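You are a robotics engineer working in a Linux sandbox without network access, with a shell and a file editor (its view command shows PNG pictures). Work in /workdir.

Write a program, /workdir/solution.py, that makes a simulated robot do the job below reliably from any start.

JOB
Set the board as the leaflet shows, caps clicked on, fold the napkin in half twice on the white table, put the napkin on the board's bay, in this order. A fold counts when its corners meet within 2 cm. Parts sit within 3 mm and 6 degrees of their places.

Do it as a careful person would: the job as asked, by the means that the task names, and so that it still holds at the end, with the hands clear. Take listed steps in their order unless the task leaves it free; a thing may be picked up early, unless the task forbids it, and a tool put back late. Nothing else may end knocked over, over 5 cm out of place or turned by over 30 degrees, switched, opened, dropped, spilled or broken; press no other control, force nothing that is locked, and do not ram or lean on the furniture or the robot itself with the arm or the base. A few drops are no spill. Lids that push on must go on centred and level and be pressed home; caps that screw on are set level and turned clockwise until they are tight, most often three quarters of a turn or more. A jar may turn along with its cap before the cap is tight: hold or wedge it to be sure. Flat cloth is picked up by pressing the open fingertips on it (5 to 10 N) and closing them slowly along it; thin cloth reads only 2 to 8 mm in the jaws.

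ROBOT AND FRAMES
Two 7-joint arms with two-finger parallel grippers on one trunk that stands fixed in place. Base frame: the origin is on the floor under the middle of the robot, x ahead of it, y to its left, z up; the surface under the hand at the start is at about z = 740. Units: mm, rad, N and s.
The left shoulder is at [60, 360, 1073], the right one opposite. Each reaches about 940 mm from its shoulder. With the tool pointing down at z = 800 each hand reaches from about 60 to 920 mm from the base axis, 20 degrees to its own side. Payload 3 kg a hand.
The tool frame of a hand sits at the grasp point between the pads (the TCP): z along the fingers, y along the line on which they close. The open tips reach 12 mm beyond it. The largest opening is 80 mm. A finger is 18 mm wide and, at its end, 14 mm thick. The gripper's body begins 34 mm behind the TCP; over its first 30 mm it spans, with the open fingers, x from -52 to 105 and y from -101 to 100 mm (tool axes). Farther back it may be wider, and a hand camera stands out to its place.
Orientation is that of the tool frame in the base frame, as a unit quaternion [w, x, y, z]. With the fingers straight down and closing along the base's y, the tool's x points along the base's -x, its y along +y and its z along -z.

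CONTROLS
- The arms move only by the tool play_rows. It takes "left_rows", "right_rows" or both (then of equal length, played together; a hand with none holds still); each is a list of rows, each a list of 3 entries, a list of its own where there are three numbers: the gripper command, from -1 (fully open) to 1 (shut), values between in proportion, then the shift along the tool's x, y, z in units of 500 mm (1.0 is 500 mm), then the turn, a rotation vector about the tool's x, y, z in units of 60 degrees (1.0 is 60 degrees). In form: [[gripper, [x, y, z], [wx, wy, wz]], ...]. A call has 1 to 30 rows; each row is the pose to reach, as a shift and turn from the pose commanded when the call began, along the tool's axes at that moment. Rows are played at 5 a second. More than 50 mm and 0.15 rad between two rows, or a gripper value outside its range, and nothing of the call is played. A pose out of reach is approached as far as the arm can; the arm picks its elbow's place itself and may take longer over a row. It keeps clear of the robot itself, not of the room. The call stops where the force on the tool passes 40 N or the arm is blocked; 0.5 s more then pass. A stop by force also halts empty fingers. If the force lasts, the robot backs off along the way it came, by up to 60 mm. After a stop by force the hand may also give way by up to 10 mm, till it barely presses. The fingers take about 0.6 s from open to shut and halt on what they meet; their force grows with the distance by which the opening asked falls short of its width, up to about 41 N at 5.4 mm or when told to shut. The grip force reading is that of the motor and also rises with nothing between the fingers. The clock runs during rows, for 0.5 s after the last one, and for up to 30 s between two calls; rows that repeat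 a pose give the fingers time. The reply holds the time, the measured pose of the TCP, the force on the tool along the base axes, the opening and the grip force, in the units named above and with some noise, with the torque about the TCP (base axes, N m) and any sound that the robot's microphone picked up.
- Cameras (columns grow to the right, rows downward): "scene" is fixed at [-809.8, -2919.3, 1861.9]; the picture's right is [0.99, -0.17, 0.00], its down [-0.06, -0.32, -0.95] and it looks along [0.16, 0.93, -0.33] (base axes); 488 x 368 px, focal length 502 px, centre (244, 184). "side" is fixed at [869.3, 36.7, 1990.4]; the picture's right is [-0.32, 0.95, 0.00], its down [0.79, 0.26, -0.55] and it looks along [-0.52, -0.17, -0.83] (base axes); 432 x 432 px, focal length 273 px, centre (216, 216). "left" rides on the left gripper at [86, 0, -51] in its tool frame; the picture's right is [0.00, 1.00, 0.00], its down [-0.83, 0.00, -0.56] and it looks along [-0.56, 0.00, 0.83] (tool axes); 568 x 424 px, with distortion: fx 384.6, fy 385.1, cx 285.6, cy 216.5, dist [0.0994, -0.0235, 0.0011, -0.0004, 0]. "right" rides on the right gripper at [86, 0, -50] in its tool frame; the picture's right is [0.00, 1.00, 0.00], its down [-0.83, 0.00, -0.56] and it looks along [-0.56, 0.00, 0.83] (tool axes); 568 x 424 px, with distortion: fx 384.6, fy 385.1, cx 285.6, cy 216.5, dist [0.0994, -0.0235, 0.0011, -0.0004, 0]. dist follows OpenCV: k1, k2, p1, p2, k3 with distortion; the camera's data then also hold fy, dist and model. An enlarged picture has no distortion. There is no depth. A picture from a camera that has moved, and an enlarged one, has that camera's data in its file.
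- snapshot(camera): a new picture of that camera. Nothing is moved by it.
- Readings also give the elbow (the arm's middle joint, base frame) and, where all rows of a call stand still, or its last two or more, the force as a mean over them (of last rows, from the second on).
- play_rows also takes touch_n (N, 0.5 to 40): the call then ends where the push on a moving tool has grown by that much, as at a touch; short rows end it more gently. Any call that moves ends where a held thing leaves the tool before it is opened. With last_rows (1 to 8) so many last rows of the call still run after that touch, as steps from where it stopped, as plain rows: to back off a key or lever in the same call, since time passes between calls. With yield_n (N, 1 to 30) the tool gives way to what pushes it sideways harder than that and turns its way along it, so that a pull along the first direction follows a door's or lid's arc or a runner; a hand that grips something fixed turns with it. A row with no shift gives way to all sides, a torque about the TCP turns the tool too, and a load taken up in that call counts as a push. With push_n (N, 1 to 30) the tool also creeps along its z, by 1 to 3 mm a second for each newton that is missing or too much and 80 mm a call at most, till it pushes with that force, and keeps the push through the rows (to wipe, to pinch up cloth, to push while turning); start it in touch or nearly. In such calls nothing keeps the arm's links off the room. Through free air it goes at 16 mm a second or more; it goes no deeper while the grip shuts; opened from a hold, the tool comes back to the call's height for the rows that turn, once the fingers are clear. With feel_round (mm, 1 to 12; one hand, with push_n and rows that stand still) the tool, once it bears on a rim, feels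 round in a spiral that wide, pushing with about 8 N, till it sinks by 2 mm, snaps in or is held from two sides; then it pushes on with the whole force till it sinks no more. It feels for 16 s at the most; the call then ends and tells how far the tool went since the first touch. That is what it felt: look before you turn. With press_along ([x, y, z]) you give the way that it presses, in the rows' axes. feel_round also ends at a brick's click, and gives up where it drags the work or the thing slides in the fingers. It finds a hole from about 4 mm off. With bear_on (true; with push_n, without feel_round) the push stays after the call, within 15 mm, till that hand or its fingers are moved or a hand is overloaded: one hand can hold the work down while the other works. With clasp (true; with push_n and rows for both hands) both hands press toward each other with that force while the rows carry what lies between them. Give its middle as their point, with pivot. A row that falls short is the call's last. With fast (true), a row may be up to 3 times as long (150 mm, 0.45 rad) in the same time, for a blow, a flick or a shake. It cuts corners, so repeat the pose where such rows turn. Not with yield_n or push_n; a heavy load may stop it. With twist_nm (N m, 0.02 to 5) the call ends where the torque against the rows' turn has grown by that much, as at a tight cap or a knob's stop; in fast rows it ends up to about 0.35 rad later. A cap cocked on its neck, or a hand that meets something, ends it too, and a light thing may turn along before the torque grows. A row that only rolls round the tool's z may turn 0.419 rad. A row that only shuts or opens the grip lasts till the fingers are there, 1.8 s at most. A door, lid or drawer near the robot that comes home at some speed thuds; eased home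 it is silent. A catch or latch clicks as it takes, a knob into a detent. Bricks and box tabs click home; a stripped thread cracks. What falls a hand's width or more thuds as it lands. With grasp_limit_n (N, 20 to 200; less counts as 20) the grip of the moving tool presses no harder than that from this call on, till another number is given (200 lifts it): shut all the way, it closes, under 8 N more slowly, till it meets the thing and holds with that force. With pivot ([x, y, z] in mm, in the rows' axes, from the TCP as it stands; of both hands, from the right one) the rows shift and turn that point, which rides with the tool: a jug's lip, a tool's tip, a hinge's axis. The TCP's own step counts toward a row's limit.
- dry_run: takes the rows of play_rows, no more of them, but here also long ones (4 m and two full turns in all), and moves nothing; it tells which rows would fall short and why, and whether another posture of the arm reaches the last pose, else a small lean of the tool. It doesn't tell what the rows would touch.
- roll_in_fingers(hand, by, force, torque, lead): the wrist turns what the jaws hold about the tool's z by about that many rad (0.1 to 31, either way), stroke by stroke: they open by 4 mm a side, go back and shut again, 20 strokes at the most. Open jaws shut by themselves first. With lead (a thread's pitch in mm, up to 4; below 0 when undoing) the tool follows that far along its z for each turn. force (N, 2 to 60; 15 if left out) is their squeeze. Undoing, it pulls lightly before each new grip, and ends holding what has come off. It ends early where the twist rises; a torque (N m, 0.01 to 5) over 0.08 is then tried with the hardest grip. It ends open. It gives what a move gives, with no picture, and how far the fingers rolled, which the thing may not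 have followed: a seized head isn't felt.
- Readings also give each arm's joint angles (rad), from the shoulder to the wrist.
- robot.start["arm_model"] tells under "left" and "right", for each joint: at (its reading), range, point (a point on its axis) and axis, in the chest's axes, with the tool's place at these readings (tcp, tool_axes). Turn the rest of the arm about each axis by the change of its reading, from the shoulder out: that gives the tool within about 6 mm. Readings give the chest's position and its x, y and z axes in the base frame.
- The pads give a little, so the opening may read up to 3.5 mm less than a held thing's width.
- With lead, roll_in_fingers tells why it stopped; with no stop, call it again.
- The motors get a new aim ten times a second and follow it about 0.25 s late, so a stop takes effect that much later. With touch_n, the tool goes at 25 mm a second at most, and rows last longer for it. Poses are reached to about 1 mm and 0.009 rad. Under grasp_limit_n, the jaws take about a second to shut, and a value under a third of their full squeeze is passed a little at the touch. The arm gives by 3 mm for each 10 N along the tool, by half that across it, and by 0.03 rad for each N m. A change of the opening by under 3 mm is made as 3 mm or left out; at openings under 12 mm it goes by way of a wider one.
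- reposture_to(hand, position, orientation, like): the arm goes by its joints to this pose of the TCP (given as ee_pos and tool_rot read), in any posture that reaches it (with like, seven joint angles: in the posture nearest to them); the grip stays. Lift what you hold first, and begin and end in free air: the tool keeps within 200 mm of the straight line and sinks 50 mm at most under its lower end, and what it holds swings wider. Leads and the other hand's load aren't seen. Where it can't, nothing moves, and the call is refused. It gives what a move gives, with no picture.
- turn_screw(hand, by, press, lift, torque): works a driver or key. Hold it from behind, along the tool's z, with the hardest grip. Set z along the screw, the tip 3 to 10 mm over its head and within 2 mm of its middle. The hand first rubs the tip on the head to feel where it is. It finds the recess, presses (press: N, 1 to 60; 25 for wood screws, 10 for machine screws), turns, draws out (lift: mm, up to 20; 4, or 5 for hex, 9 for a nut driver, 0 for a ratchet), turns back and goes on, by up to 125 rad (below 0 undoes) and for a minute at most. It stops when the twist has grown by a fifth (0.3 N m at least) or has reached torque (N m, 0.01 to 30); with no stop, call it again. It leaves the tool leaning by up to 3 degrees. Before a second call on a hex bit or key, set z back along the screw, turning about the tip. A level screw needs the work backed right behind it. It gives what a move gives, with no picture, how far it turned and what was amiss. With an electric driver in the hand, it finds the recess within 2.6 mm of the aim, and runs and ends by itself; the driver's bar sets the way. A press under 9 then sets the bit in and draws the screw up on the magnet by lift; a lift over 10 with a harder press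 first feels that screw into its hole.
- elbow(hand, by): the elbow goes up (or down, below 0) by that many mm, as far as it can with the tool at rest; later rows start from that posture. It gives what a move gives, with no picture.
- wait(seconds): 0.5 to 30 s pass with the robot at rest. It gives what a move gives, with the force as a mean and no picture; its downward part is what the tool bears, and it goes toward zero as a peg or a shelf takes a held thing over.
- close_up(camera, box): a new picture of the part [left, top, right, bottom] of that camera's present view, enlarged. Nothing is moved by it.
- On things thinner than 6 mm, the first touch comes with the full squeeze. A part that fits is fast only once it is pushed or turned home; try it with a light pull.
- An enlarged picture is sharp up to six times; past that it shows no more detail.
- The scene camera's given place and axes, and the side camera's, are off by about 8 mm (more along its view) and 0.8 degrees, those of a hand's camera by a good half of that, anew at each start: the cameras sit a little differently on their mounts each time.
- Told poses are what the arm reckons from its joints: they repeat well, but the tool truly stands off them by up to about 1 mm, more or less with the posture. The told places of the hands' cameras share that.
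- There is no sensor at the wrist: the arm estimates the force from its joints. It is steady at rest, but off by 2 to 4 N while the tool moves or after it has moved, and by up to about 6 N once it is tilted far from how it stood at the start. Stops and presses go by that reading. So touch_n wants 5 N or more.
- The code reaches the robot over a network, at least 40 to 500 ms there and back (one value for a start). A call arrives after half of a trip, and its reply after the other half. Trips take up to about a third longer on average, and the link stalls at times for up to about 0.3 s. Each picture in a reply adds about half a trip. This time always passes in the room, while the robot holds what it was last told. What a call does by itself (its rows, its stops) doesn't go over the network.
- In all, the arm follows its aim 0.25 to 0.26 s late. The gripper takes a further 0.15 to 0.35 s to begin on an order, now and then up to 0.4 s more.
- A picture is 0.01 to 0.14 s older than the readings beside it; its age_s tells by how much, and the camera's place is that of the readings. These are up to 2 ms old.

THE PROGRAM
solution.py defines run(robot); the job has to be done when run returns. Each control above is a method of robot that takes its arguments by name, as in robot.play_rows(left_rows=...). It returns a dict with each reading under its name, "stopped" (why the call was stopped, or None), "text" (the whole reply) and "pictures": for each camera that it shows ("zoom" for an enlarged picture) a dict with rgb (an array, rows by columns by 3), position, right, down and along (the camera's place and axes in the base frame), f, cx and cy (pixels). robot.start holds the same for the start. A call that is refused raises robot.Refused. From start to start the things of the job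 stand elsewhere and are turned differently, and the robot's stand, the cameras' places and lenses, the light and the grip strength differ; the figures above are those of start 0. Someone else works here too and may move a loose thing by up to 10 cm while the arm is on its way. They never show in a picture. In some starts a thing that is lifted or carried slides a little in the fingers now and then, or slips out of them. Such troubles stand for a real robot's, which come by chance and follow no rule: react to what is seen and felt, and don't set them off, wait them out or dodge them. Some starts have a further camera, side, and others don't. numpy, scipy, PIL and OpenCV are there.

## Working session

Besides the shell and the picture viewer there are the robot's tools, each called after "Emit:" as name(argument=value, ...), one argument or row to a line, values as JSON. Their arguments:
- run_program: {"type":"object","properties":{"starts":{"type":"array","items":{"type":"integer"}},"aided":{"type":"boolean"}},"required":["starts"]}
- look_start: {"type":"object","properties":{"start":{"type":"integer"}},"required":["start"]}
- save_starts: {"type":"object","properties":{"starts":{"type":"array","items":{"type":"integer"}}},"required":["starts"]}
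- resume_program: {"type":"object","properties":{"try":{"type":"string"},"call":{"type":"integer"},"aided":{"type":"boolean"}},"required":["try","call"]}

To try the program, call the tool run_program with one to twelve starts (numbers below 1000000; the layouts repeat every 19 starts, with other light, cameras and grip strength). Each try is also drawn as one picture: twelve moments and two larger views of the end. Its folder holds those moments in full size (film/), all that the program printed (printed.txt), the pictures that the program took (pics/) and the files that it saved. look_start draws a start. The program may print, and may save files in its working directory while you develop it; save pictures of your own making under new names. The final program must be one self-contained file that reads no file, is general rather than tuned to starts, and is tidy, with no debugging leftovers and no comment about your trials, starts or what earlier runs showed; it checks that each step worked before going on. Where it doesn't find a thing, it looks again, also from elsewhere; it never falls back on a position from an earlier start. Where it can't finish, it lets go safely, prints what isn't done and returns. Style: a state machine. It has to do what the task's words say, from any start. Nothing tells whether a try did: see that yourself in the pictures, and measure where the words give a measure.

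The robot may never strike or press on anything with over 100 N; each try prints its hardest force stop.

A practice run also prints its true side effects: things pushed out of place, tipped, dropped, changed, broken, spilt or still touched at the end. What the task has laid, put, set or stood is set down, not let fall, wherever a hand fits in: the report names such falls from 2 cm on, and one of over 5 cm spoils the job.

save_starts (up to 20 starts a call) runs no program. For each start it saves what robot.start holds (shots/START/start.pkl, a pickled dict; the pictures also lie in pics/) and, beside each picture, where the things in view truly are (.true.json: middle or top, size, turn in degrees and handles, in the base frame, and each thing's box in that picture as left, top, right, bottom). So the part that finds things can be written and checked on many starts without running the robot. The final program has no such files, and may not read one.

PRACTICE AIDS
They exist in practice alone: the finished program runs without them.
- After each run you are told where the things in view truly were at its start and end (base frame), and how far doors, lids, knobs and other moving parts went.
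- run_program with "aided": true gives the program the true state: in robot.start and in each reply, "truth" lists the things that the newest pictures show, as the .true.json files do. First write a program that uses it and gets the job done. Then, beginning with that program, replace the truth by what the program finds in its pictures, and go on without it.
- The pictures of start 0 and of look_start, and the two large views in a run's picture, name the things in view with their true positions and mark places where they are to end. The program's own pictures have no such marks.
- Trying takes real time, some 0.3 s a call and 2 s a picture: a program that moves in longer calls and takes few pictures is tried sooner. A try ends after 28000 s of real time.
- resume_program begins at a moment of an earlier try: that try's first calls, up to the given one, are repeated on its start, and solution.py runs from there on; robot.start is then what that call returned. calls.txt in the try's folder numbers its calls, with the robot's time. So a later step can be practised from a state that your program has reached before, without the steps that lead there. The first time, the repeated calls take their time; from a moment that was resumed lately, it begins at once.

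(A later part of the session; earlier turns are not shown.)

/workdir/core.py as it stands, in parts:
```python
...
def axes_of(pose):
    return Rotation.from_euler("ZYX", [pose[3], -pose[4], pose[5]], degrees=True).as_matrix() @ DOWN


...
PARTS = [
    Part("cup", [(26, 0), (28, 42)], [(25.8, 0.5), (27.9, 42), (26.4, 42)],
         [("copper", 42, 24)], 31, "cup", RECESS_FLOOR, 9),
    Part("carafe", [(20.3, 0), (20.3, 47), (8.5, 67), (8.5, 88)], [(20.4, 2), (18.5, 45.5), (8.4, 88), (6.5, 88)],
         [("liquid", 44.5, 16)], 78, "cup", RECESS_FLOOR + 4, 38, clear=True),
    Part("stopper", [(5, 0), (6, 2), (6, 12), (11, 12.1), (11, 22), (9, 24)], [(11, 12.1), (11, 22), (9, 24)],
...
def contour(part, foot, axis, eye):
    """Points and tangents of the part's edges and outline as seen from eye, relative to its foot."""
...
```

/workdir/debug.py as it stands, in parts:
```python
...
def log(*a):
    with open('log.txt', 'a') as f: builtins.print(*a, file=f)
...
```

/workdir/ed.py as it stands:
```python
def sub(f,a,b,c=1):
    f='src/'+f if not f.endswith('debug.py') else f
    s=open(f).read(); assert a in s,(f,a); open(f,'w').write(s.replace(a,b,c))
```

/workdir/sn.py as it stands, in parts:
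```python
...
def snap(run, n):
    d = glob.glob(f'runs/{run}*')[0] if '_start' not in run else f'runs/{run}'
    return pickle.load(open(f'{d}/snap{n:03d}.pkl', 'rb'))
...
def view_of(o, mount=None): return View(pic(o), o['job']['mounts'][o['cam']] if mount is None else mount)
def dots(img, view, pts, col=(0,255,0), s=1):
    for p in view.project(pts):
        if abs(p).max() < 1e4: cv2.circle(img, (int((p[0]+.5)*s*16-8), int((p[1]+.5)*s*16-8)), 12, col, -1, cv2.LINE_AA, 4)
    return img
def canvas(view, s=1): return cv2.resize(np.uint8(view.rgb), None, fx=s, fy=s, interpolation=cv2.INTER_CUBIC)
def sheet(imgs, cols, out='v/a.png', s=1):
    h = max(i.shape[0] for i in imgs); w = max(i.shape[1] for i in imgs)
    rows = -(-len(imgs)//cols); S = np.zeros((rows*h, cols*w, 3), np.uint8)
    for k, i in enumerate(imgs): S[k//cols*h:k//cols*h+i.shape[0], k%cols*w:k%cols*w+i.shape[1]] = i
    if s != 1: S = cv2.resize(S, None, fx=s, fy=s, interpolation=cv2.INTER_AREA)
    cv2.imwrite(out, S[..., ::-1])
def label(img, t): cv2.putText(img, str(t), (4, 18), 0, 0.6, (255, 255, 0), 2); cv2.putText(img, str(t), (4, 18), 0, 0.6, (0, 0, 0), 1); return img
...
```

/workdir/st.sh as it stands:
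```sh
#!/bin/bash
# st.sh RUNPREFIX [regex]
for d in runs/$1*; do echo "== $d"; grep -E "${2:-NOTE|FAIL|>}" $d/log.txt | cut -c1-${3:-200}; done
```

Emit:
run_program(
  starts=[583,584,585,586,587,588],
  aided=true,
)

```text
start 583: the program ran to its end; ended at 171 s after 108 calls; force stops 0; side effects: none; picture: runs/033_start583/film.png
truly, at the start (base frame, mm): small martini glass middle [751.0, 230.0, 796.0], turned 16.0 degrees; copper cup middle [781.0, -97.0, 761.0], turned -85.0 degrees; olive dish middle [721.0, -369.0, 753.0], turned -98.0 degrees; vermouth atomiser middle [473.0, -394.0, 778.0], turned 84.0 degrees; small carafe middle [647.0, -380.0, 784.0], turned 137.0 degrees; carafe stopper middle [798.0, 10.0, 752.0], turned -53.0 degrees; atomiser cap middle [597.0, 19.0, 753.0], turned 128.0 degrees; napkin middle [528.0, 55.0, 740.0], its own corners [[395.0, 191.0, 741.0], [391.0, -69.0, 742.0], [654.0, -76.0, 741.0], [658.0, 184.0, 741.0]], 100% lying open; white table top [725.0, 360.0, 740.0], turned 90.0 degrees; board's bay top [500.0, -210.0, 753.0], turned -90.0 degrees; martini board middle [565.0, -210.0, 751.0], turned -90.0 degrees; lemon bitters bottle middle [575.0, -545.0, 792.0], turned 12.0 degrees; small holder middle [710.0, 54.0, 746.0], turned -90.0 degrees; plum bitters bottle middle [657.0, -545.0, 792.0], turned 12.0 degrees; orange bitters bottle middle [740.0, -545.0, 792.0], turned 0.0 degrees; leaflet middle [933.0, -162.0, 873.0], turned -88.0 degrees
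truly, at the end (base frame, mm): small martini glass middle [751.0, 230.0, 796.0], turned 16.0 degrees; copper cup middle [789.0, -202.0, 767.0], turned -90.0 degrees; olive dish middle [721.0, -369.0, 753.0], turned -98.0 degrees; vermouth atomiser middle [473.0, -394.0, 778.0], turned 84.0 degrees; small carafe middle [647.0, -380.0, 784.0], turned 137.0 degrees; napkin middle [528.0, 55.0, 740.0], its own corners [[395.0, 191.0, 741.0], [391.0, -69.0, 742.0], [654.0, -76.0, 741.0], [658.0, 184.0, 741.0]], 100% lying open; white table top [725.0, 360.0, 740.0], turned 90.0 degrees; board's bay top [500.0, -210.0, 753.0], turned -90.0 degrees; martini board middle [565.0, -210.0, 751.0], turned -90.0 degrees; leaflet middle [933.0, -162.0, 873.0], turned -88.0 degrees; plum bitters bottle middle [657.0, -545.0, 792.0], turned 12.0 degrees; orange bitters bottle middle [740.0, -545.0, 792.0], turned 0.0 degrees; lemon bitters bottle middle [575.0, -545.0, 792.0], turned 12.0 degrees; green t-shirt middle [554.0, 551.0, 753.0], its own corners (two of the hem, then the upper outer ends) [[748.0, 326.0, 742.0], [749.0, 747.0, 741.0], [429.0, 805.0, 752.0], [444.0, 318.0, 776.0]], the middle of its top edge [417.0, 562.0, 743.0], 45% lying open; small holder middle [710.0, 54.0, 746.0], turned -90.0 degrees
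carry: it slipped out of the fingers

start 584: the program ran to its end; ended at 473 s after 263 calls; force stops 0; side effects: none; picture: runs/033_start584/film.png
truly, at the start (base frame, mm): small martini glass middle [802.0, 279.0, 796.0], turned -32.0 degrees; copper cup middle [676.0, 400.0, 761.0], turned 44.0 degrees; olive dish middle [590.0, -276.0, 753.0], turned -87.0 degrees; vermouth atomiser middle [513.0, -299.0, 778.0], turned 52.0 degrees; small carafe middle [731.0, -273.0, 784.0], turned 60.0 degrees; carafe stopper middle [743.0, 54.0, 752.0], turned 101.0 degrees; atomiser cap middle [608.0, 111.0, 753.0], turned -43.0 degrees; napkin middle [528.0, 155.0, 740.0], its own corners [[395.0, 291.0, 741.0], [391.0, 31.0, 742.0], [654.0, 24.0, 741.0], [658.0, 284.0, 741.0]], 100% lying open; white table top [725.0, 460.0, 740.0], turned 90.0 degrees; board's bay top [500.0, -110.0, 753.0], turned -90.0 degrees; small holder middle [710.0, 154.0, 746.0], turned -90.0 degrees; martini board middle [565.0, -110.0, 751.0], turned -90.0 degrees; plum bitters bottle middle [657.0, -445.0, 792.0], turned 12.0 degrees; lemon bitters bottle middle [575.0, -445.0, 792.0], turned 12.0 degrees; orange bitters bottle middle [740.0, -445.0, 792.0], turned 0.0 degrees; leaflet middle [890.0, -81.0, 873.0], turned -86.0 degrees
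truly, at the end (base frame, mm): small martini glass middle [690.0, -44.0, 809.0], turned -48.0 degrees; copper cup middle [691.0, -171.0, 774.0], turned -86.0 degrees; olive dish middle [630.0, -104.0, 766.0], turned -127.0 degrees; vermouth atomiser middle [623.0, -183.0, 791.0], turned 92.0 degrees; small carafe middle [691.0, -169.0, 801.0], turned 70.0 degrees; carafe stopper middle [691.0, -169.0, 846.0], turned 99.0 degrees; atomiser cap middle [623.0, -183.0, 823.0], turned -66.0 degrees; napkin middle [528.0, 155.0, 740.0], its own corners [[395.0, 291.0, 741.0], [391.0, 31.0, 742.0], [654.0, 25.0, 741.0], [657.0, 284.0, 741.0]], 100% lying open; white table top [725.0, 460.0, 740.0], turned 90.0 degrees; board's bay top [500.0, -110.0, 753.0], turned -90.0 degrees; leaflet middle [890.0, -81.0, 873.0], turned -86.0 degrees; martini board middle [565.0, -110.0, 751.0], turned -90.0 degrees; green t-shirt middle [554.0, 651.0, 753.0], its own corners (two of the hem, then the upper outer ends) [[748.0, 426.0, 742.0], [749.0, 847.0, 741.0], [429.0, 905.0, 752.0], [444.0, 418.0, 776.0]], the middle of its top edge [417.0, 662.0, 743.0], 45% lying open; small holder middle [710.0, 154.0, 746.0], turned -90.0 degrees; plum bitters bottle middle [657.0, -445.0, 792.0], turned 12.0 degrees; orange bitters bottle middle [740.0, -445.0, 792.0], turned 0.0 degrees
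{'stopped': None, 'time': 290.5, 'heard': 'snap', 'pictures': {}}
{'stopped': None, 'time': 459.3, 'heard': 'snap', 'pictures': {}}

start 585: the program ran to its end; ended at 353 s after 263 calls; force stops 0; side effects: none; picture: runs/033_start585/film.png
truly, at the start (base frame, mm): small martini glass middle [805.0, 213.0, 796.0], turned -99.0 degrees; copper cup middle [682.0, 279.0, 761.0], turned -130.0 degrees; olive dish middle [631.0, -315.0, 753.0], turned 82.0 degrees; vermouth atomiser middle [446.0, -314.0, 778.0], turned -17.0 degrees; small carafe middle [789.0, -329.0, 784.0], turned 131.0 degrees; carafe stopper middle [757.0, 5.0, 752.0], turned -134.0 degrees; atomiser cap middle [707.0, 86.0, 753.0], turned 8.0 degrees; napkin middle [578.0, 105.0, 740.0], its own corners [[445.0, 241.0, 741.0], [441.0, -19.0, 742.0], [704.0, -26.0, 741.0], [708.0, 234.0, 741.0]], 100% lying open; white table top [775.0, 410.0, 740.0], turned 90.0 degrees; board's bay top [550.0, -160.0, 753.0], turned -90.0 degrees; lemon bitters bottle middle [625.0, -495.0, 792.0], turned 12.0 degrees; orange dasher middle [564.0, -520.0, 772.0], turned 90.0 degrees; martini board middle [615.0, -160.0, 751.0], turned -90.0 degrees; blue dust cap middle [512.0, -520.0, 757.0], turned 90.0 degrees; plum bitters bottle middle [707.0, -495.0, 792.0], turned 12.0 degrees; green dasher middle [564.0, -570.0, 772.0], turned 90.0 degrees
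truly, at the end (base frame, mm): small martini glass middle [740.0, -96.0, 809.0], turned -122.0 degrees; copper cup middle [741.0, -222.0, 774.0], turned 164.0 degrees; olive dish middle [681.0, -155.0, 766.0], turned 36.0 degrees; vermouth atomiser middle [672.0, -234.0, 791.0], turned 23.0 degrees; small carafe middle [741.0, -223.0, 801.0], turned 138.0 degrees; carafe stopper middle [741.0, -223.0, 846.0], turned -155.0 degrees; atomiser cap middle [672.0, -234.0, 823.0], turned -5.0 degrees; napkin middle [578.0, 106.0, 740.0], its own corners [[444.0, 241.0, 741.0], [443.0, -20.0, 742.0], [706.0, -22.0, 741.0], [706.0, 234.0, 741.0]], 100% lying open; white table top [775.0, 410.0, 740.0], turned 90.0 degrees; board's bay top [550.0, -160.0, 753.0], turned -90.0 degrees; martini board middle [615.0, -160.0, 751.0], turned -90.0 degrees; leaflet middle [1005.0, -147.0, 873.0], turned -87.0 degrees; green t-shirt middle [604.0, 601.0, 753.0], its own corners (two of the hem, then the upper outer ends) [[799.0, 376.0, 742.0], [799.0, 796.0, 741.0], [479.0, 855.0, 752.0], [494.0, 368.0, 776.0]], the middle of its top edge [467.0, 611.0, 743.0], 45% lying open; small holder middle [760.0, 104.0, 746.0], turned -90.0 degrees; plum bitters bottle middle [707.0, -495.0, 792.0], turned 12.0 degrees; orange bitters bottle middle [790.0, -495.0, 792.0], turned 0.0 degrees
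{'stopped': None, 'time': 219.4, 'heard': 'snap', 'pictures': {}}
{'stopped': None, 'time': 343.9, 'heard': 'snap', 'pictures': {}}

start 586: the program ran to its end; ended at 250 s after 172 calls; force stops 0; side effects: none; picture: runs/033_start586/film.png
truly, at the start (base frame, mm): small martini glass middle [696.0, 199.0, 796.0], turned 175.0 degrees; copper cup middle [587.0, -7.0, 761.0], turned 92.0 degrees; olive dish middle [484.0, -321.0, 753.0], turned -49.0 degrees; vermouth atomiser middle [308.0, -356.0, 778.0], turned -62.0 degrees; small carafe middle [618.0, -333.0, 784.0], turned -51.0 degrees; napkin middle [428.0, 105.0, 740.0], its own corners [[295.0, 241.0, 741.0], [291.0, -19.0, 742.0], [554.0, -26.0, 741.0], [558.0, 234.0, 741.0]], 100% lying open; white table top [625.0, 410.0, 740.0], turned 90.0 degrees; board's bay top [400.0, -160.0, 753.0], turned -90.0 degrees; martini board middle [465.0, -160.0, 751.0], turned -90.0 degrees; small holder middle [610.0, 104.0, 746.0], turned -90.0 degrees; plum bitters bottle middle [557.0, -495.0, 792.0], turned 12.0 degrees; leaflet middle [768.0, -132.0, 873.0], turned -92.0 degrees; orange bitters bottle middle [640.0, -495.0, 792.0], turned 0.0 degrees; lemon bitters bottle middle [475.0, -495.0, 792.0], turned 12.0 degrees
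truly, at the end (base frame, mm): small martini glass middle [694.0, 198.0, 796.0], turned 163.0 degrees; copper cup middle [590.0, -222.0, 774.0], turned 12.0 degrees; olive dish middle [484.0, -321.0, 753.0], turned -49.0 degrees; vermouth atomiser middle [308.0, -356.0, 778.0], turned -62.0 degrees; small carafe middle [589.0, -222.0, 801.0], turned -41.0 degrees; napkin middle [428.0, 105.0, 740.0], its own corners [[295.0, 241.0, 741.0], [291.0, -19.0, 742.0], [554.0, -26.0, 741.0], [558.0, 234.0, 741.0]], 100% lying open; white table top [625.0, 410.0, 740.0], turned 90.0 degrees; board's bay top [400.0, -160.0, 753.0], turned -90.0 degrees; small holder middle [610.0, 104.0, 746.0], turned -90.0 degrees; green dasher middle [414.0, -570.0, 772.0], turned 90.0 degrees; purple dasher middle [414.0, -620.0, 772.0], turned 90.0 degrees; lemon bitters bottle middle [475.0, -495.0, 792.0], turned 12.0 degrees; orange dasher middle [414.0, -520.0, 772.0], turned 90.0 degrees; red dasher middle [414.0, -670.0, 772.0], turned 90.0 degrees; dasher holder middle [388.0, -645.0, 747.0], turned -90.0 degrees; plum bitters bottle middle [557.0, -495.0, 792.0], turned 12.0 degrees
{'stopped': None, 'time': 226.1, 'heard': 'snap', 'pictures': {}}
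grasp: it slipped out of the fingers

start 587: the program ran to its end; ended at 300 s after 193 calls; force stops 0; side effects: none; picture: runs/033_start587/film.png
truly, at the start (base frame, mm): small martini glass middle [758.0, 90.0, 796.0], turned 47.0 degrees; copper cup middle [646.0, 294.0, 761.0], turned 114.0 degrees; olive dish middle [359.0, -368.0, 753.0], turned 112.0 degrees; vermouth atomiser middle [708.0, -418.0, 778.0], turned 26.0 degrees; small carafe middle [433.0, -362.0, 784.0], turned 0.0 degrees; carafe stopper middle [641.0, 171.0, 752.0], turned 93.0 degrees; atomiser cap middle [642.0, 218.0, 752.0], turned 118.0 degrees; napkin middle [461.0, 66.0, 740.0], its own corners [[313.0, 186.0, 741.0], [340.0, -73.0, 742.0], [601.0, -49.0, 741.0], [575.0, 209.0, 741.0]], 100% lying open; white table top [675.0, 360.0, 740.0], turned 90.0 degrees; board's bay top [450.0, -210.0, 753.0], turned -90.0 degrees; martini board middle [515.0, -210.0, 751.0], turned -90.0 degrees; lemon bitters bottle middle [525.0, -545.0, 792.0], turned 12.0 degrees; plum bitters bottle middle [607.0, -545.0, 792.0], turned 12.0 degrees; orange bitters bottle middle [690.0, -545.0, 792.0], turned 0.0 degrees; small holder middle [660.0, 54.0, 746.0], turned -90.0 degrees; leaflet middle [904.0, -194.0, 873.0], turned -91.0 degrees
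truly, at the end (base frame, mm): small martini glass middle [688.0, -197.0, 774.0], turned 44.0 degrees; copper cup middle [640.0, -271.0, 774.0], turned 127.0 degrees; olive dish middle [359.0, -368.0, 753.0], turned 112.0 degrees; vermouth atomiser middle [708.0, -418.0, 778.0], turned 26.0 degrees; small carafe middle [639.0, -269.0, 801.0], turned 10.0 degrees; carafe stopper middle [639.0, -269.0, 846.0], turned 45.0 degrees; napkin middle [461.0, 66.0, 740.0], its own corners [[313.0, 186.0, 741.0], [340.0, -73.0, 742.0], [601.0, -49.0, 741.0], [575.0, 209.0, 741.0]], 100% lying open; board's bay top [450.0, -210.0, 753.0], turned -90.0 degrees; martini board middle [515.0, -210.0, 751.0], turned -90.0 degrees; lemon bitters bottle middle [525.0, -545.0, 792.0], turned 12.0 degrees; green t-shirt middle [504.0, 551.0, 753.0], its own corners (two of the hem, then the upper outer ends) [[698.0, 326.0, 742.0], [699.0, 746.0, 741.0], [379.0, 805.0, 752.0], [394.0, 318.0, 776.0]], the middle of its top edge [367.0, 562.0, 743.0], 45% lying open; plum bitters bottle middle [607.0, -545.0, 792.0], turned 12.0 degrees; dasher holder middle [438.0, -695.0, 747.0], turned -90.0 degrees; orange bitters bottle middle [690.0, -545.0, 792.0], turned 0.0 degrees; blue dasher middle [464.0, -770.0, 772.0], turned 90.0 degrees
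{'stopped': None, 'time': 231.9, 'heard': 'snap', 'pictures': {}}
grasp: the right hand cannot reach its goal

start 588: the program ran to its end; ended at 342 s after 241 calls; force stops 0; side effects: none; picture: runs/033_start588/film.png
truly, at the start (base frame, mm): small martini glass middle [758.0, 372.0, 796.0], turned 76.0 degrees; copper cup middle [750.0, 109.0, 761.0], turned 95.0 degrees; olive dish middle [524.0, -258.0, 753.0], turned 114.0 degrees; vermouth atomiser middle [830.0, -225.0, 778.0], turned -42.0 degrees; small carafe middle [684.0, -211.0, 784.0], turned -136.0 degrees; carafe stopper middle [667.0, 71.0, 752.0], turned 81.0 degrees; atomiser cap middle [837.0, 261.0, 752.0], turned 7.0 degrees; napkin middle [573.0, 264.0, 740.0], its own corners [[426.0, 386.0, 741.0], [448.0, 127.0, 742.0], [710.0, 146.0, 741.0], [688.0, 405.0, 741.0]], 100% lying open; white table top [775.0, 510.0, 740.0], turned 90.0 degrees; board's bay top [550.0, -60.0, 753.0], turned -90.0 degrees; martini board middle [615.0, -60.0, 751.0], turned -90.0 degrees; lemon bitters bottle middle [625.0, -395.0, 792.0], turned 12.0 degrees; plum bitters bottle middle [707.0, -395.0, 792.0], turned 12.0 degrees; orange bitters bottle middle [790.0, -395.0, 792.0], turned 0.0 degrees; small holder middle [760.0, 204.0, 746.0], turned -90.0 degrees; dasher holder middle [538.0, -545.0, 747.0], turned -90.0 degrees
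truly, at the end (base frame, mm): small martini glass middle [740.0, 4.0, 809.0], turned 47.0 degrees; copper cup middle [741.0, -122.0, 774.0], turned 68.0 degrees; olive dish middle [681.0, -56.0, 766.0], turned 169.0 degrees; vermouth atomiser middle [674.0, -134.0, 791.0], turned -26.0 degrees; small carafe middle [742.0, -122.0, 801.0], turned -130.0 degrees; carafe stopper middle [742.0, -122.0, 846.0], turned 9.0 degrees; atomiser cap middle [674.0, -134.0, 823.0], turned -24.0 degrees; napkin middle [573.0, 264.0, 740.0], its own corners [[426.0, 386.0, 741.0], [448.0, 127.0, 742.0], [710.0, 146.0, 741.0], [688.0, 405.0, 741.0]], 100% lying open; white table top [775.0, 510.0, 740.0], turned 90.0 degrees; board's bay top [550.0, -60.0, 753.0], turned -90.0 degrees; martini board middle [615.0, -60.0, 751.0], turned -90.0 degrees; leaflet middle [978.0, -10.0, 873.0], turned -92.0 degrees; green t-shirt middle [604.0, 701.0, 753.0], its own corners (two of the hem, then the upper outer ends) [[799.0, 476.0, 742.0], [799.0, 896.0, 741.0], [479.0, 955.0, 752.0], [494.0, 468.0, 776.0]], the middle of its top edge [467.0, 711.0, 743.0], 45% lying open; small holder middle [760.0, 204.0, 746.0], turned -90.0 degrees; plum bitters bottle middle [707.0, -395.0, 792.0], turned 12.0 degrees; lemon bitters bottle middle [625.0, -395.0, 792.0], turned 12.0 degrees
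{'stopped': None, 'time': 192.2, 'heard': 'snap', 'pictures': {}}
{'stopped': None, 'time': 324.7, 'heard': 'snap', 'pictures': {}}
```

```bash
cd /workdir
for s in 583 586 587; do echo == $s; grep NOTE runs/033_start$s/log.txt | tail -1 | cut -c1-200; tail -16 runs/033_start$s/log.txt | cut -c1-330; done
```

```text
== 583
NOTE cup right [781.9 -96.3 771.   20.1   7. ] [ 690.4 -270.6  784.    13.1    7. ] True 5
STATE approach cup t=149 real=228
  t=159.2 [14]  r [781.7, -96.2, 859.7] F=[-1.6, -0.3, -1.3] T=[0.07, -0.14, 0.09] w=80.0 gf=0.1
  t=160.2 [2]  r [781.8, -96.4, 859.9] F=[-1.5, -0.3, -1.5] T=[0.08, -0.14, 0.08] w=80.0 gf=0.1
  SHOT 30 right approach [781.0, -97.0, 761.0] tilt 0
STATE grasp cup t=160 real=239
  t=161.6 [3]  r [781.7, -96.2, 807.1] F=[-0.9, -1.1, 0.4] T=[0.25, -0.14, 0.12] w=75.0 gf=0.1
  t=163.8 [8] {'touch_n': 8} r [781.5, -94.8, 770.9] F=[0.3, -1.0, 0.8] T=[0.25, 0.1, -0.01] w=75.0 gf=0.1
  t=164.7 [1]  r [780.4, -95.7, 771.1] F=[-1.1, -0.6, 1.2] T=[0.14, -0.07, 0.02] w=75.0 gf=0.1
  SHOT 31 right grasp [781.0, -97.0, 761.0] tilt 0
  t=167.0 [2] {'grasp_limit_n': 28} r [780.5, -96.0, 771.4] F=[-0.3, 0.1, 0.3] T=[0.11, -0.08, 0.03] w=53.2 gf=25.7
  SHOT 32 right grasp [780.0, -96.0, 761.0] tilt 0
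  t=168.4 [3]  r [780.8, -95.5, 800.8] F=[-0.9, -0.6, -2.1] T=[0.2, -0.18, 0.02] w=53.2 gf=25.9
STATE carry cup t=168 real=251
  t=170.9 [7]  r [692.2, -269.5, 829.7] F=[-1.9, -0.8, -1.1] T=[0.13, -0.23, 0.09] w=13.5 gf=0.0 STOP stopped in row 7 (right hand): the held thing left the tool; the commanded pose is now the measured one
FAIL carry Dropped('it slipped out of the fingers')
STATE recover cup t=171 real=255
== 586
NOTE glass left [696.1 198.1 838.  -14.3   0. ] [589.8 -95.  851.  -40.7   0. ] True 0
NOTE glass left [696.1 198.1 838.  -14.3   0. ] [589.8 -95.  851.  -40.7   0. ] True 0
STATE approach glass t=233 real=374
  t=236.9 [12]  r [419.6, -580.3, 1041.1] F=[0.3, -1.8, 0.9] T=[0.28, 0.09, -0.11] w=80.0 gf=0.0
  t=240.3 [13]  l [696.7, 197.9, 921.8] F=[-0.5, 0.1, 0.9] T=[0.12, -0.02, -0.08] w=80.0 gf=0.1
  t=241.4 [2]  l [696.5, 198.0, 921.9] F=[-0.5, 0.0, 0.9] T=[0.12, -0.02, -0.07] w=80.0 gf=0.1
  SHOT 44 left approach [696.0, 199.0, 796.0] tilt 0
STATE grasp glass t=241 real=387
  t=242.7 [2]  l [696.4, 198.6, 876.4] F=[0.7, 0.3, 0.9] T=[0.02, 0.16, 0.07] w=80.0 gf=0.0
  t=245.0 [8] {'touch_n': 8} l [695.8, 198.7, 839.0] F=[0.0, 0.0, 1.3] T=[0.08, -0.05, 0.14] w=80.0 gf=0.1
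  t=245.8 [1]  l [695.9, 198.8, 837.7] F=[0.1, -0.3, 1.3] T=[0.15, 0.0, 0.08] w=80.0 gf=0.1
  SHOT 45 left grasp [696.0, 199.0, 796.0] tilt 0
  t=248.0 [2] {'grasp_limit_n': 28} l [695.9, 198.4, 837.8] F=[0.5, -0.4, 1.4] T=[0.15, 0.1, 0.04] w=56.0 gf=29.1
  SHOT 46 left grasp [696.0, 199.0, 796.0] tilt 0
  t=249.9 [4]  l [695.7, 198.4, 867.7] F=[-0.2, -0.2, 0.7] T=[0.07, 0.02, -0.07] w=46.0 gf=0.1 STOP stopped in row 4 (left hand): the held thing left the tool; the commanded pose is now the measured one
FAIL grasp Dropped('it slipped out of the fingers')
STATE recover glass t=250 real=402
== 587
NOTE dish right [ 359.5 -366.1  764.    43.8    7. ] [ 582.6 -203.7  777.     6.6    7. ] True 18
  t=287.3 [2]  l [643.5, -145.9, 934.3] F=[3.4, 2.4, 0.0] T=[-0.14, 0.17, -0.04] w=80.1 gf=0.1
  t=288.4 [2]  l [644.0, -145.7, 935.2] F=[3.6, 1.8, 0.0] T=[-0.14, 0.2, -0.02] w=80.1 gf=0.1
  SHOT 48 left release [688.0, -197.0, 774.0] tilt 96
NOTE release [-0.72, -3.03, 0.0] 0.08
STATE choose glass t=288 real=491
NOTE dish right [ 359.5 -366.1  764.    43.8    7. ] [ 582.6 -203.7  777.     6.6    7. ] True 18
STATE approach dish t=288 real=492
  t=294.3 [20]  l [420.8, 580.9, 1040.5] F=[2.8, -0.4, -1.0] T=[0.04, 0.22, -0.01] w=80.1 gf=0.1
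  t=297.3 [9]  r [359.1, -365.8, 860.6] F=[-0.6, -0.5, 0.9] T=[0.06, -0.1, 0.23] w=80.1 gf=0.1
  t=298.4 [2]  r [359.2, -365.9, 860.7] F=[-0.4, -0.5, 1.0] T=[0.07, -0.11, 0.2] w=80.1 gf=0.1
  SHOT 49 right approach [359.0, -368.0, 753.0] tilt 0
STATE grasp dish t=298 real=504
  t=300.0 [3]  r [359.3, -365.6, 849.3] F=[-0.1, -0.2, 0.5] T=[0.06, 0.02, 0.13] w=66.9 gf=0.1
     > right hand out of reach, approached as far as the arm can: row 1 (row 1: the arm would meet the robot's body; short by 11.0 mm and 0.0 rad)
FAIL grasp Failed('the right hand cannot reach its goal')
STATE recover dish t=300 real=506
```

```bash
cd /workdir; python sn.py 032_start576 4 0.8 20 21 22 23 26 27 28 29 38 39 40 41
```

```text
(no output)
```

View /workdir/v/a.png

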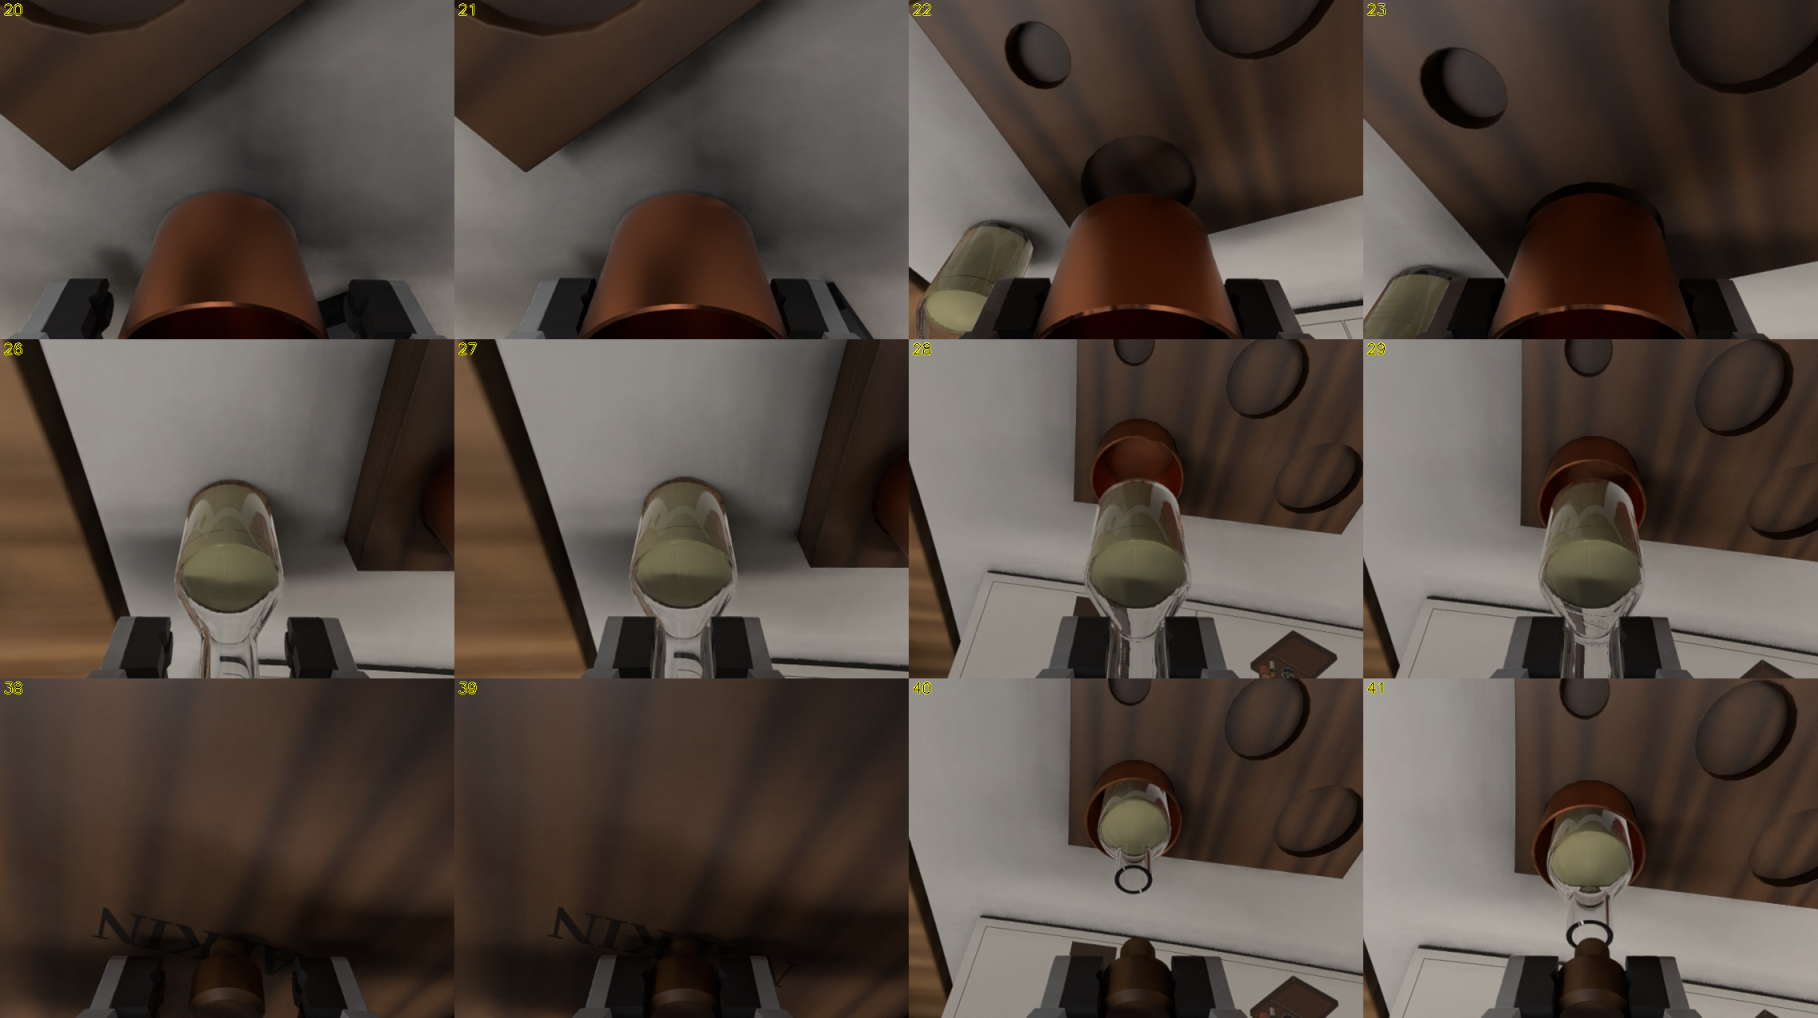

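```bash
cd /workdir; sed -n '/STATE approach glass/,/STATE choose glass/p' runs/033_start587/log.txt | cut -c1-175; python sn.py 033_start587 3 0.8 43 44 45 46 47 48; ls runs/033_start587 runs/033_start587/film | head -30 | tr '\n' ' '; cat runs/033_start583/printed.txt | cut -c1-300 | head
```

```text
STATE approach glass t=238 real=386
  t=242.5 [11]  r [420.9, -580.5, 1039.5] F=[-0.8, 0.1, 1.5] T=[-0.02, -0.22, 0.08] w=80.1 gf=0.0
  t=246.6 [16]  l [760.6, 92.6, 921.9] F=[2.2, 0.3, -0.8] T=[0.07, 0.21, -0.12] w=80.1 gf=0.0
  t=247.7 [2]  l [760.6, 92.9, 921.9] F=[2.3, 0.3, -1.2] T=[0.08, 0.22, -0.13] w=80.1 gf=0.0
  SHOT 43 left approach [758.0, 90.0, 796.0] tilt 0
STATE grasp glass t=248 real=398
  t=249.1 [2]  l [758.9, 90.8, 877.4] F=[1.5, 2.1, 0.2] T=[-0.25, 0.06, -0.12] w=80.1 gf=0.1
  t=251.4 [8] {'touch_n': 8} l [759.3, 90.7, 837.6] F=[2.9, 1.4, 2.1] T=[-0.02, 0.25, 0.02] w=80.1 gf=0.0
  t=252.2 [1]  l [759.5, 92.0, 837.3] F=[3.2, 1.7, 1.2] T=[-0.09, 0.19, -0.01] w=80.1 gf=0.0
  SHOT 44 left grasp [758.0, 90.0, 796.0] tilt 0
  t=254.5 [2] {'grasp_limit_n': 28} l [759.5, 91.8, 837.6] F=[3.2, 1.5, 1.4] T=[-0.07, 0.19, 0.02] w=54.9 gf=30.3
  SHOT 45 left grasp [758.0, 91.0, 797.0] tilt 1
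  t=256.2 [4]  l [758.3, 91.0, 867.9] F=[2.2, 1.0, 0.1] T=[-0.09, 0.14, -0.01] w=54.9 gf=30.1
STATE carry glass t=256 real=413
  t=258.8 [8]  l [641.1, -142.8, 894.8] F=[2.6, 1.8, 0.5] T=[-0.32, 0.24, 0.04] w=54.9 gf=30.1
  t=259.8 [2]  l [641.3, -142.5, 894.8] F=[2.5, 1.7, 0.4] T=[-0.32, 0.26, 0.01] w=54.9 gf=30.1
  SHOT 46 left carry [640.0, -143.0, 854.0] tilt 1
NOTE carry [1.59, -1.39, -0.11] 0.63
STATE set_down glass t=260 real=424
  t=261.6 [4]  l [641.3, -143.7, 874.7] F=[1.1, 1.2, -0.1] T=[-0.13, 0.13, 0.07] w=54.9 gf=29.9
  t=262.7 [2]  l [641.8, -144.2, 868.7] F=[2.6, 0.0, -1.1] T=[0.09, 0.29, 0.08] w=54.9 gf=29.6
  t=263.7 [2]  l [642.0, -144.2, 862.9] F=[1.2, -0.1, -0.3] T=[0.02, 0.1, 0.04] w=54.9 gf=29.6
  SHOT 47 left set_down [640.0, -145.0, 822.0] tilt 1
  t=265.7 [6] {'touch_n': 7} l [642.4, -144.1, 858.5] F=[1.6, 0.6, 0.5] T=[-0.09, 0.18, 0.04] w=54.9 gf=29.7 STOP stopped in row 5 (left hand): the force on the tool changed b
  t=283.0 [4] {'push_n': 8, 'feel_round': 3} l [643.7, -145.2, 856.8] F=[1.9, 1.6, 7.5] T=[0.21, -0.08, 0.03] w=54.0 gf=26.7
     > the left tool went since the first touch: [0.8, -1.2, -1.5]
NOTE set_down [2.56, -0.82, 6.2]
STATE release glass t=283 real=482
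  t=284.7 [2]  l [643.7, -145.2, 856.8] F=[1.5, 1.2, -0.1] T=[-0.09, 0.07, 0.05] w=66.1 gf=0.1
  t=286.3 [4]  l [642.5, -144.7, 884.7] F=[2.5, 2.0, 0.7] T=[-0.19, 0.18, -0.12] w=66.1 gf=0.1
  t=287.3 [2]  l [643.5, -145.9, 934.3] F=[3.4, 2.4, 0.0] T=[-0.14, 0.17, -0.04] w=80.1 gf=0.1
  t=288.4 [2]  l [644.0, -145.7, 935.2] F=[3.6, 1.8, 0.0] T=[-0.14, 0.2, -0.02] w=80.1 gf=0.1
  SHOT 48 left release [688.0, -197.0, 774.0] tilt 96
NOTE release [-0.72, -3.03, 0.0] 0.08
STATE choose glass t=288 real=491
runs/033_start587: calls.txt film film.png log.txt pics printed.txt snap001.pkl snap002.pkl snap003.pkl snap004.pkl snap005.pkl snap006.pkl snap007.pkl snap008.pkl snap009.pkl snap010.pkl snap011.pkl snap012.pkl snap013.pkl snap014.pkl snap015.pkl snap016.pkl snap017.pkl snap018.pkl snap019.pkl snap020.pkl snap021.pkl snap022.pkl snap023.pkl carry: it slipped out of the fingers
```

View /workdir/v/a.png

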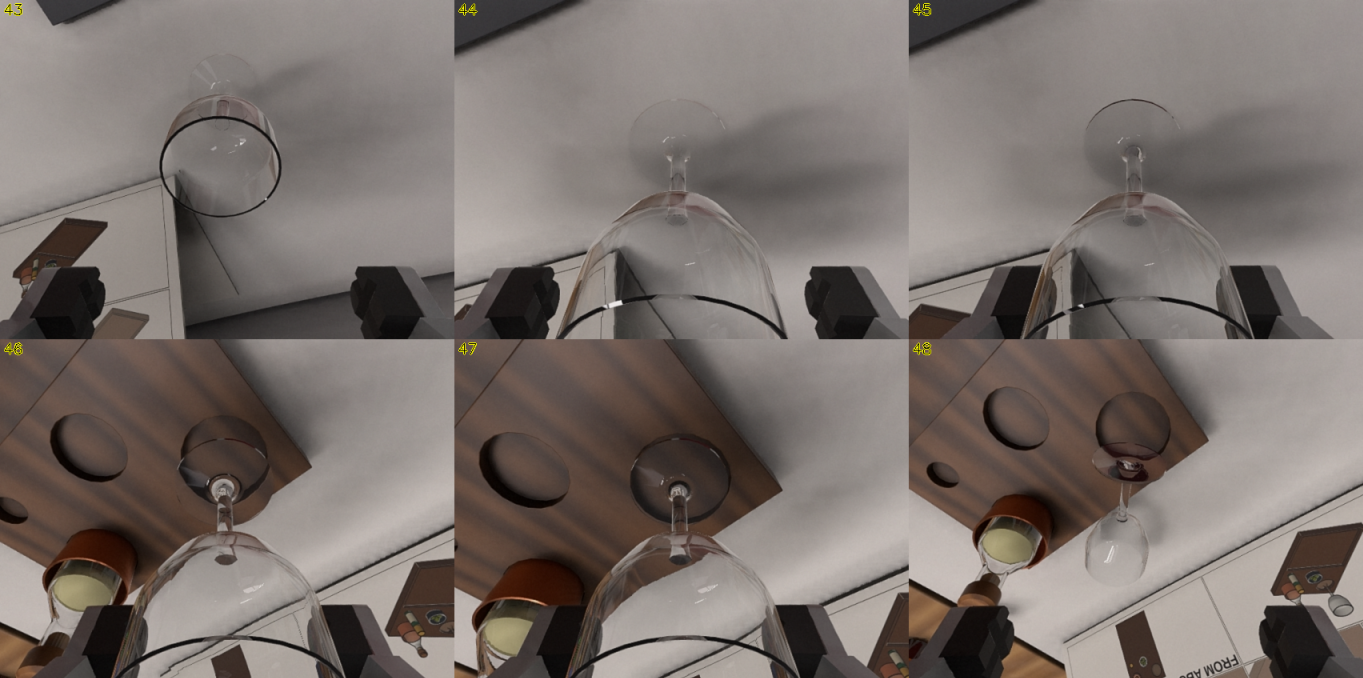

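```bash
cd /workdir
cat > t2.py <<'E'
from sn import *
import re
def shots(run):
    L=open(f'runs/{run}/log.txt').read()
    return [(int(n),h,s) for n,h,s in re.findall(r'SHOT (\d+) (\w+) (\w+)',L)]
def held_pose(o):
    j=o['job']; p=j['poses'][o['cam']]; A=axes_of(p)
    return p[:3]+A@j['held'][0], A@j['held'][1]
P={p.name:p for p in PARTS}
if __name__=='__main__':
    imgs=[]; seen=set()
    for n,h,s in shots('033_start585')[::-1]:
        o=snap('033_start585',n)
        if s!='set_down' or o['job']['part'] in seen: continue
        seen.add(o['job']['part']); v=view_of(o); f,a=held_pose(o); part=P[o['job']['part']]
        pts=f+contour(part,f,a,v.eye)[0]
        im=dots(canvas(v,2),v,pts,s=2)[200:,270:870]
        imgs.append(label(im.copy(),part.name))
    sheet(imgs,4,s=0.8)
E
python t2.py
```

```text
(no output)
```

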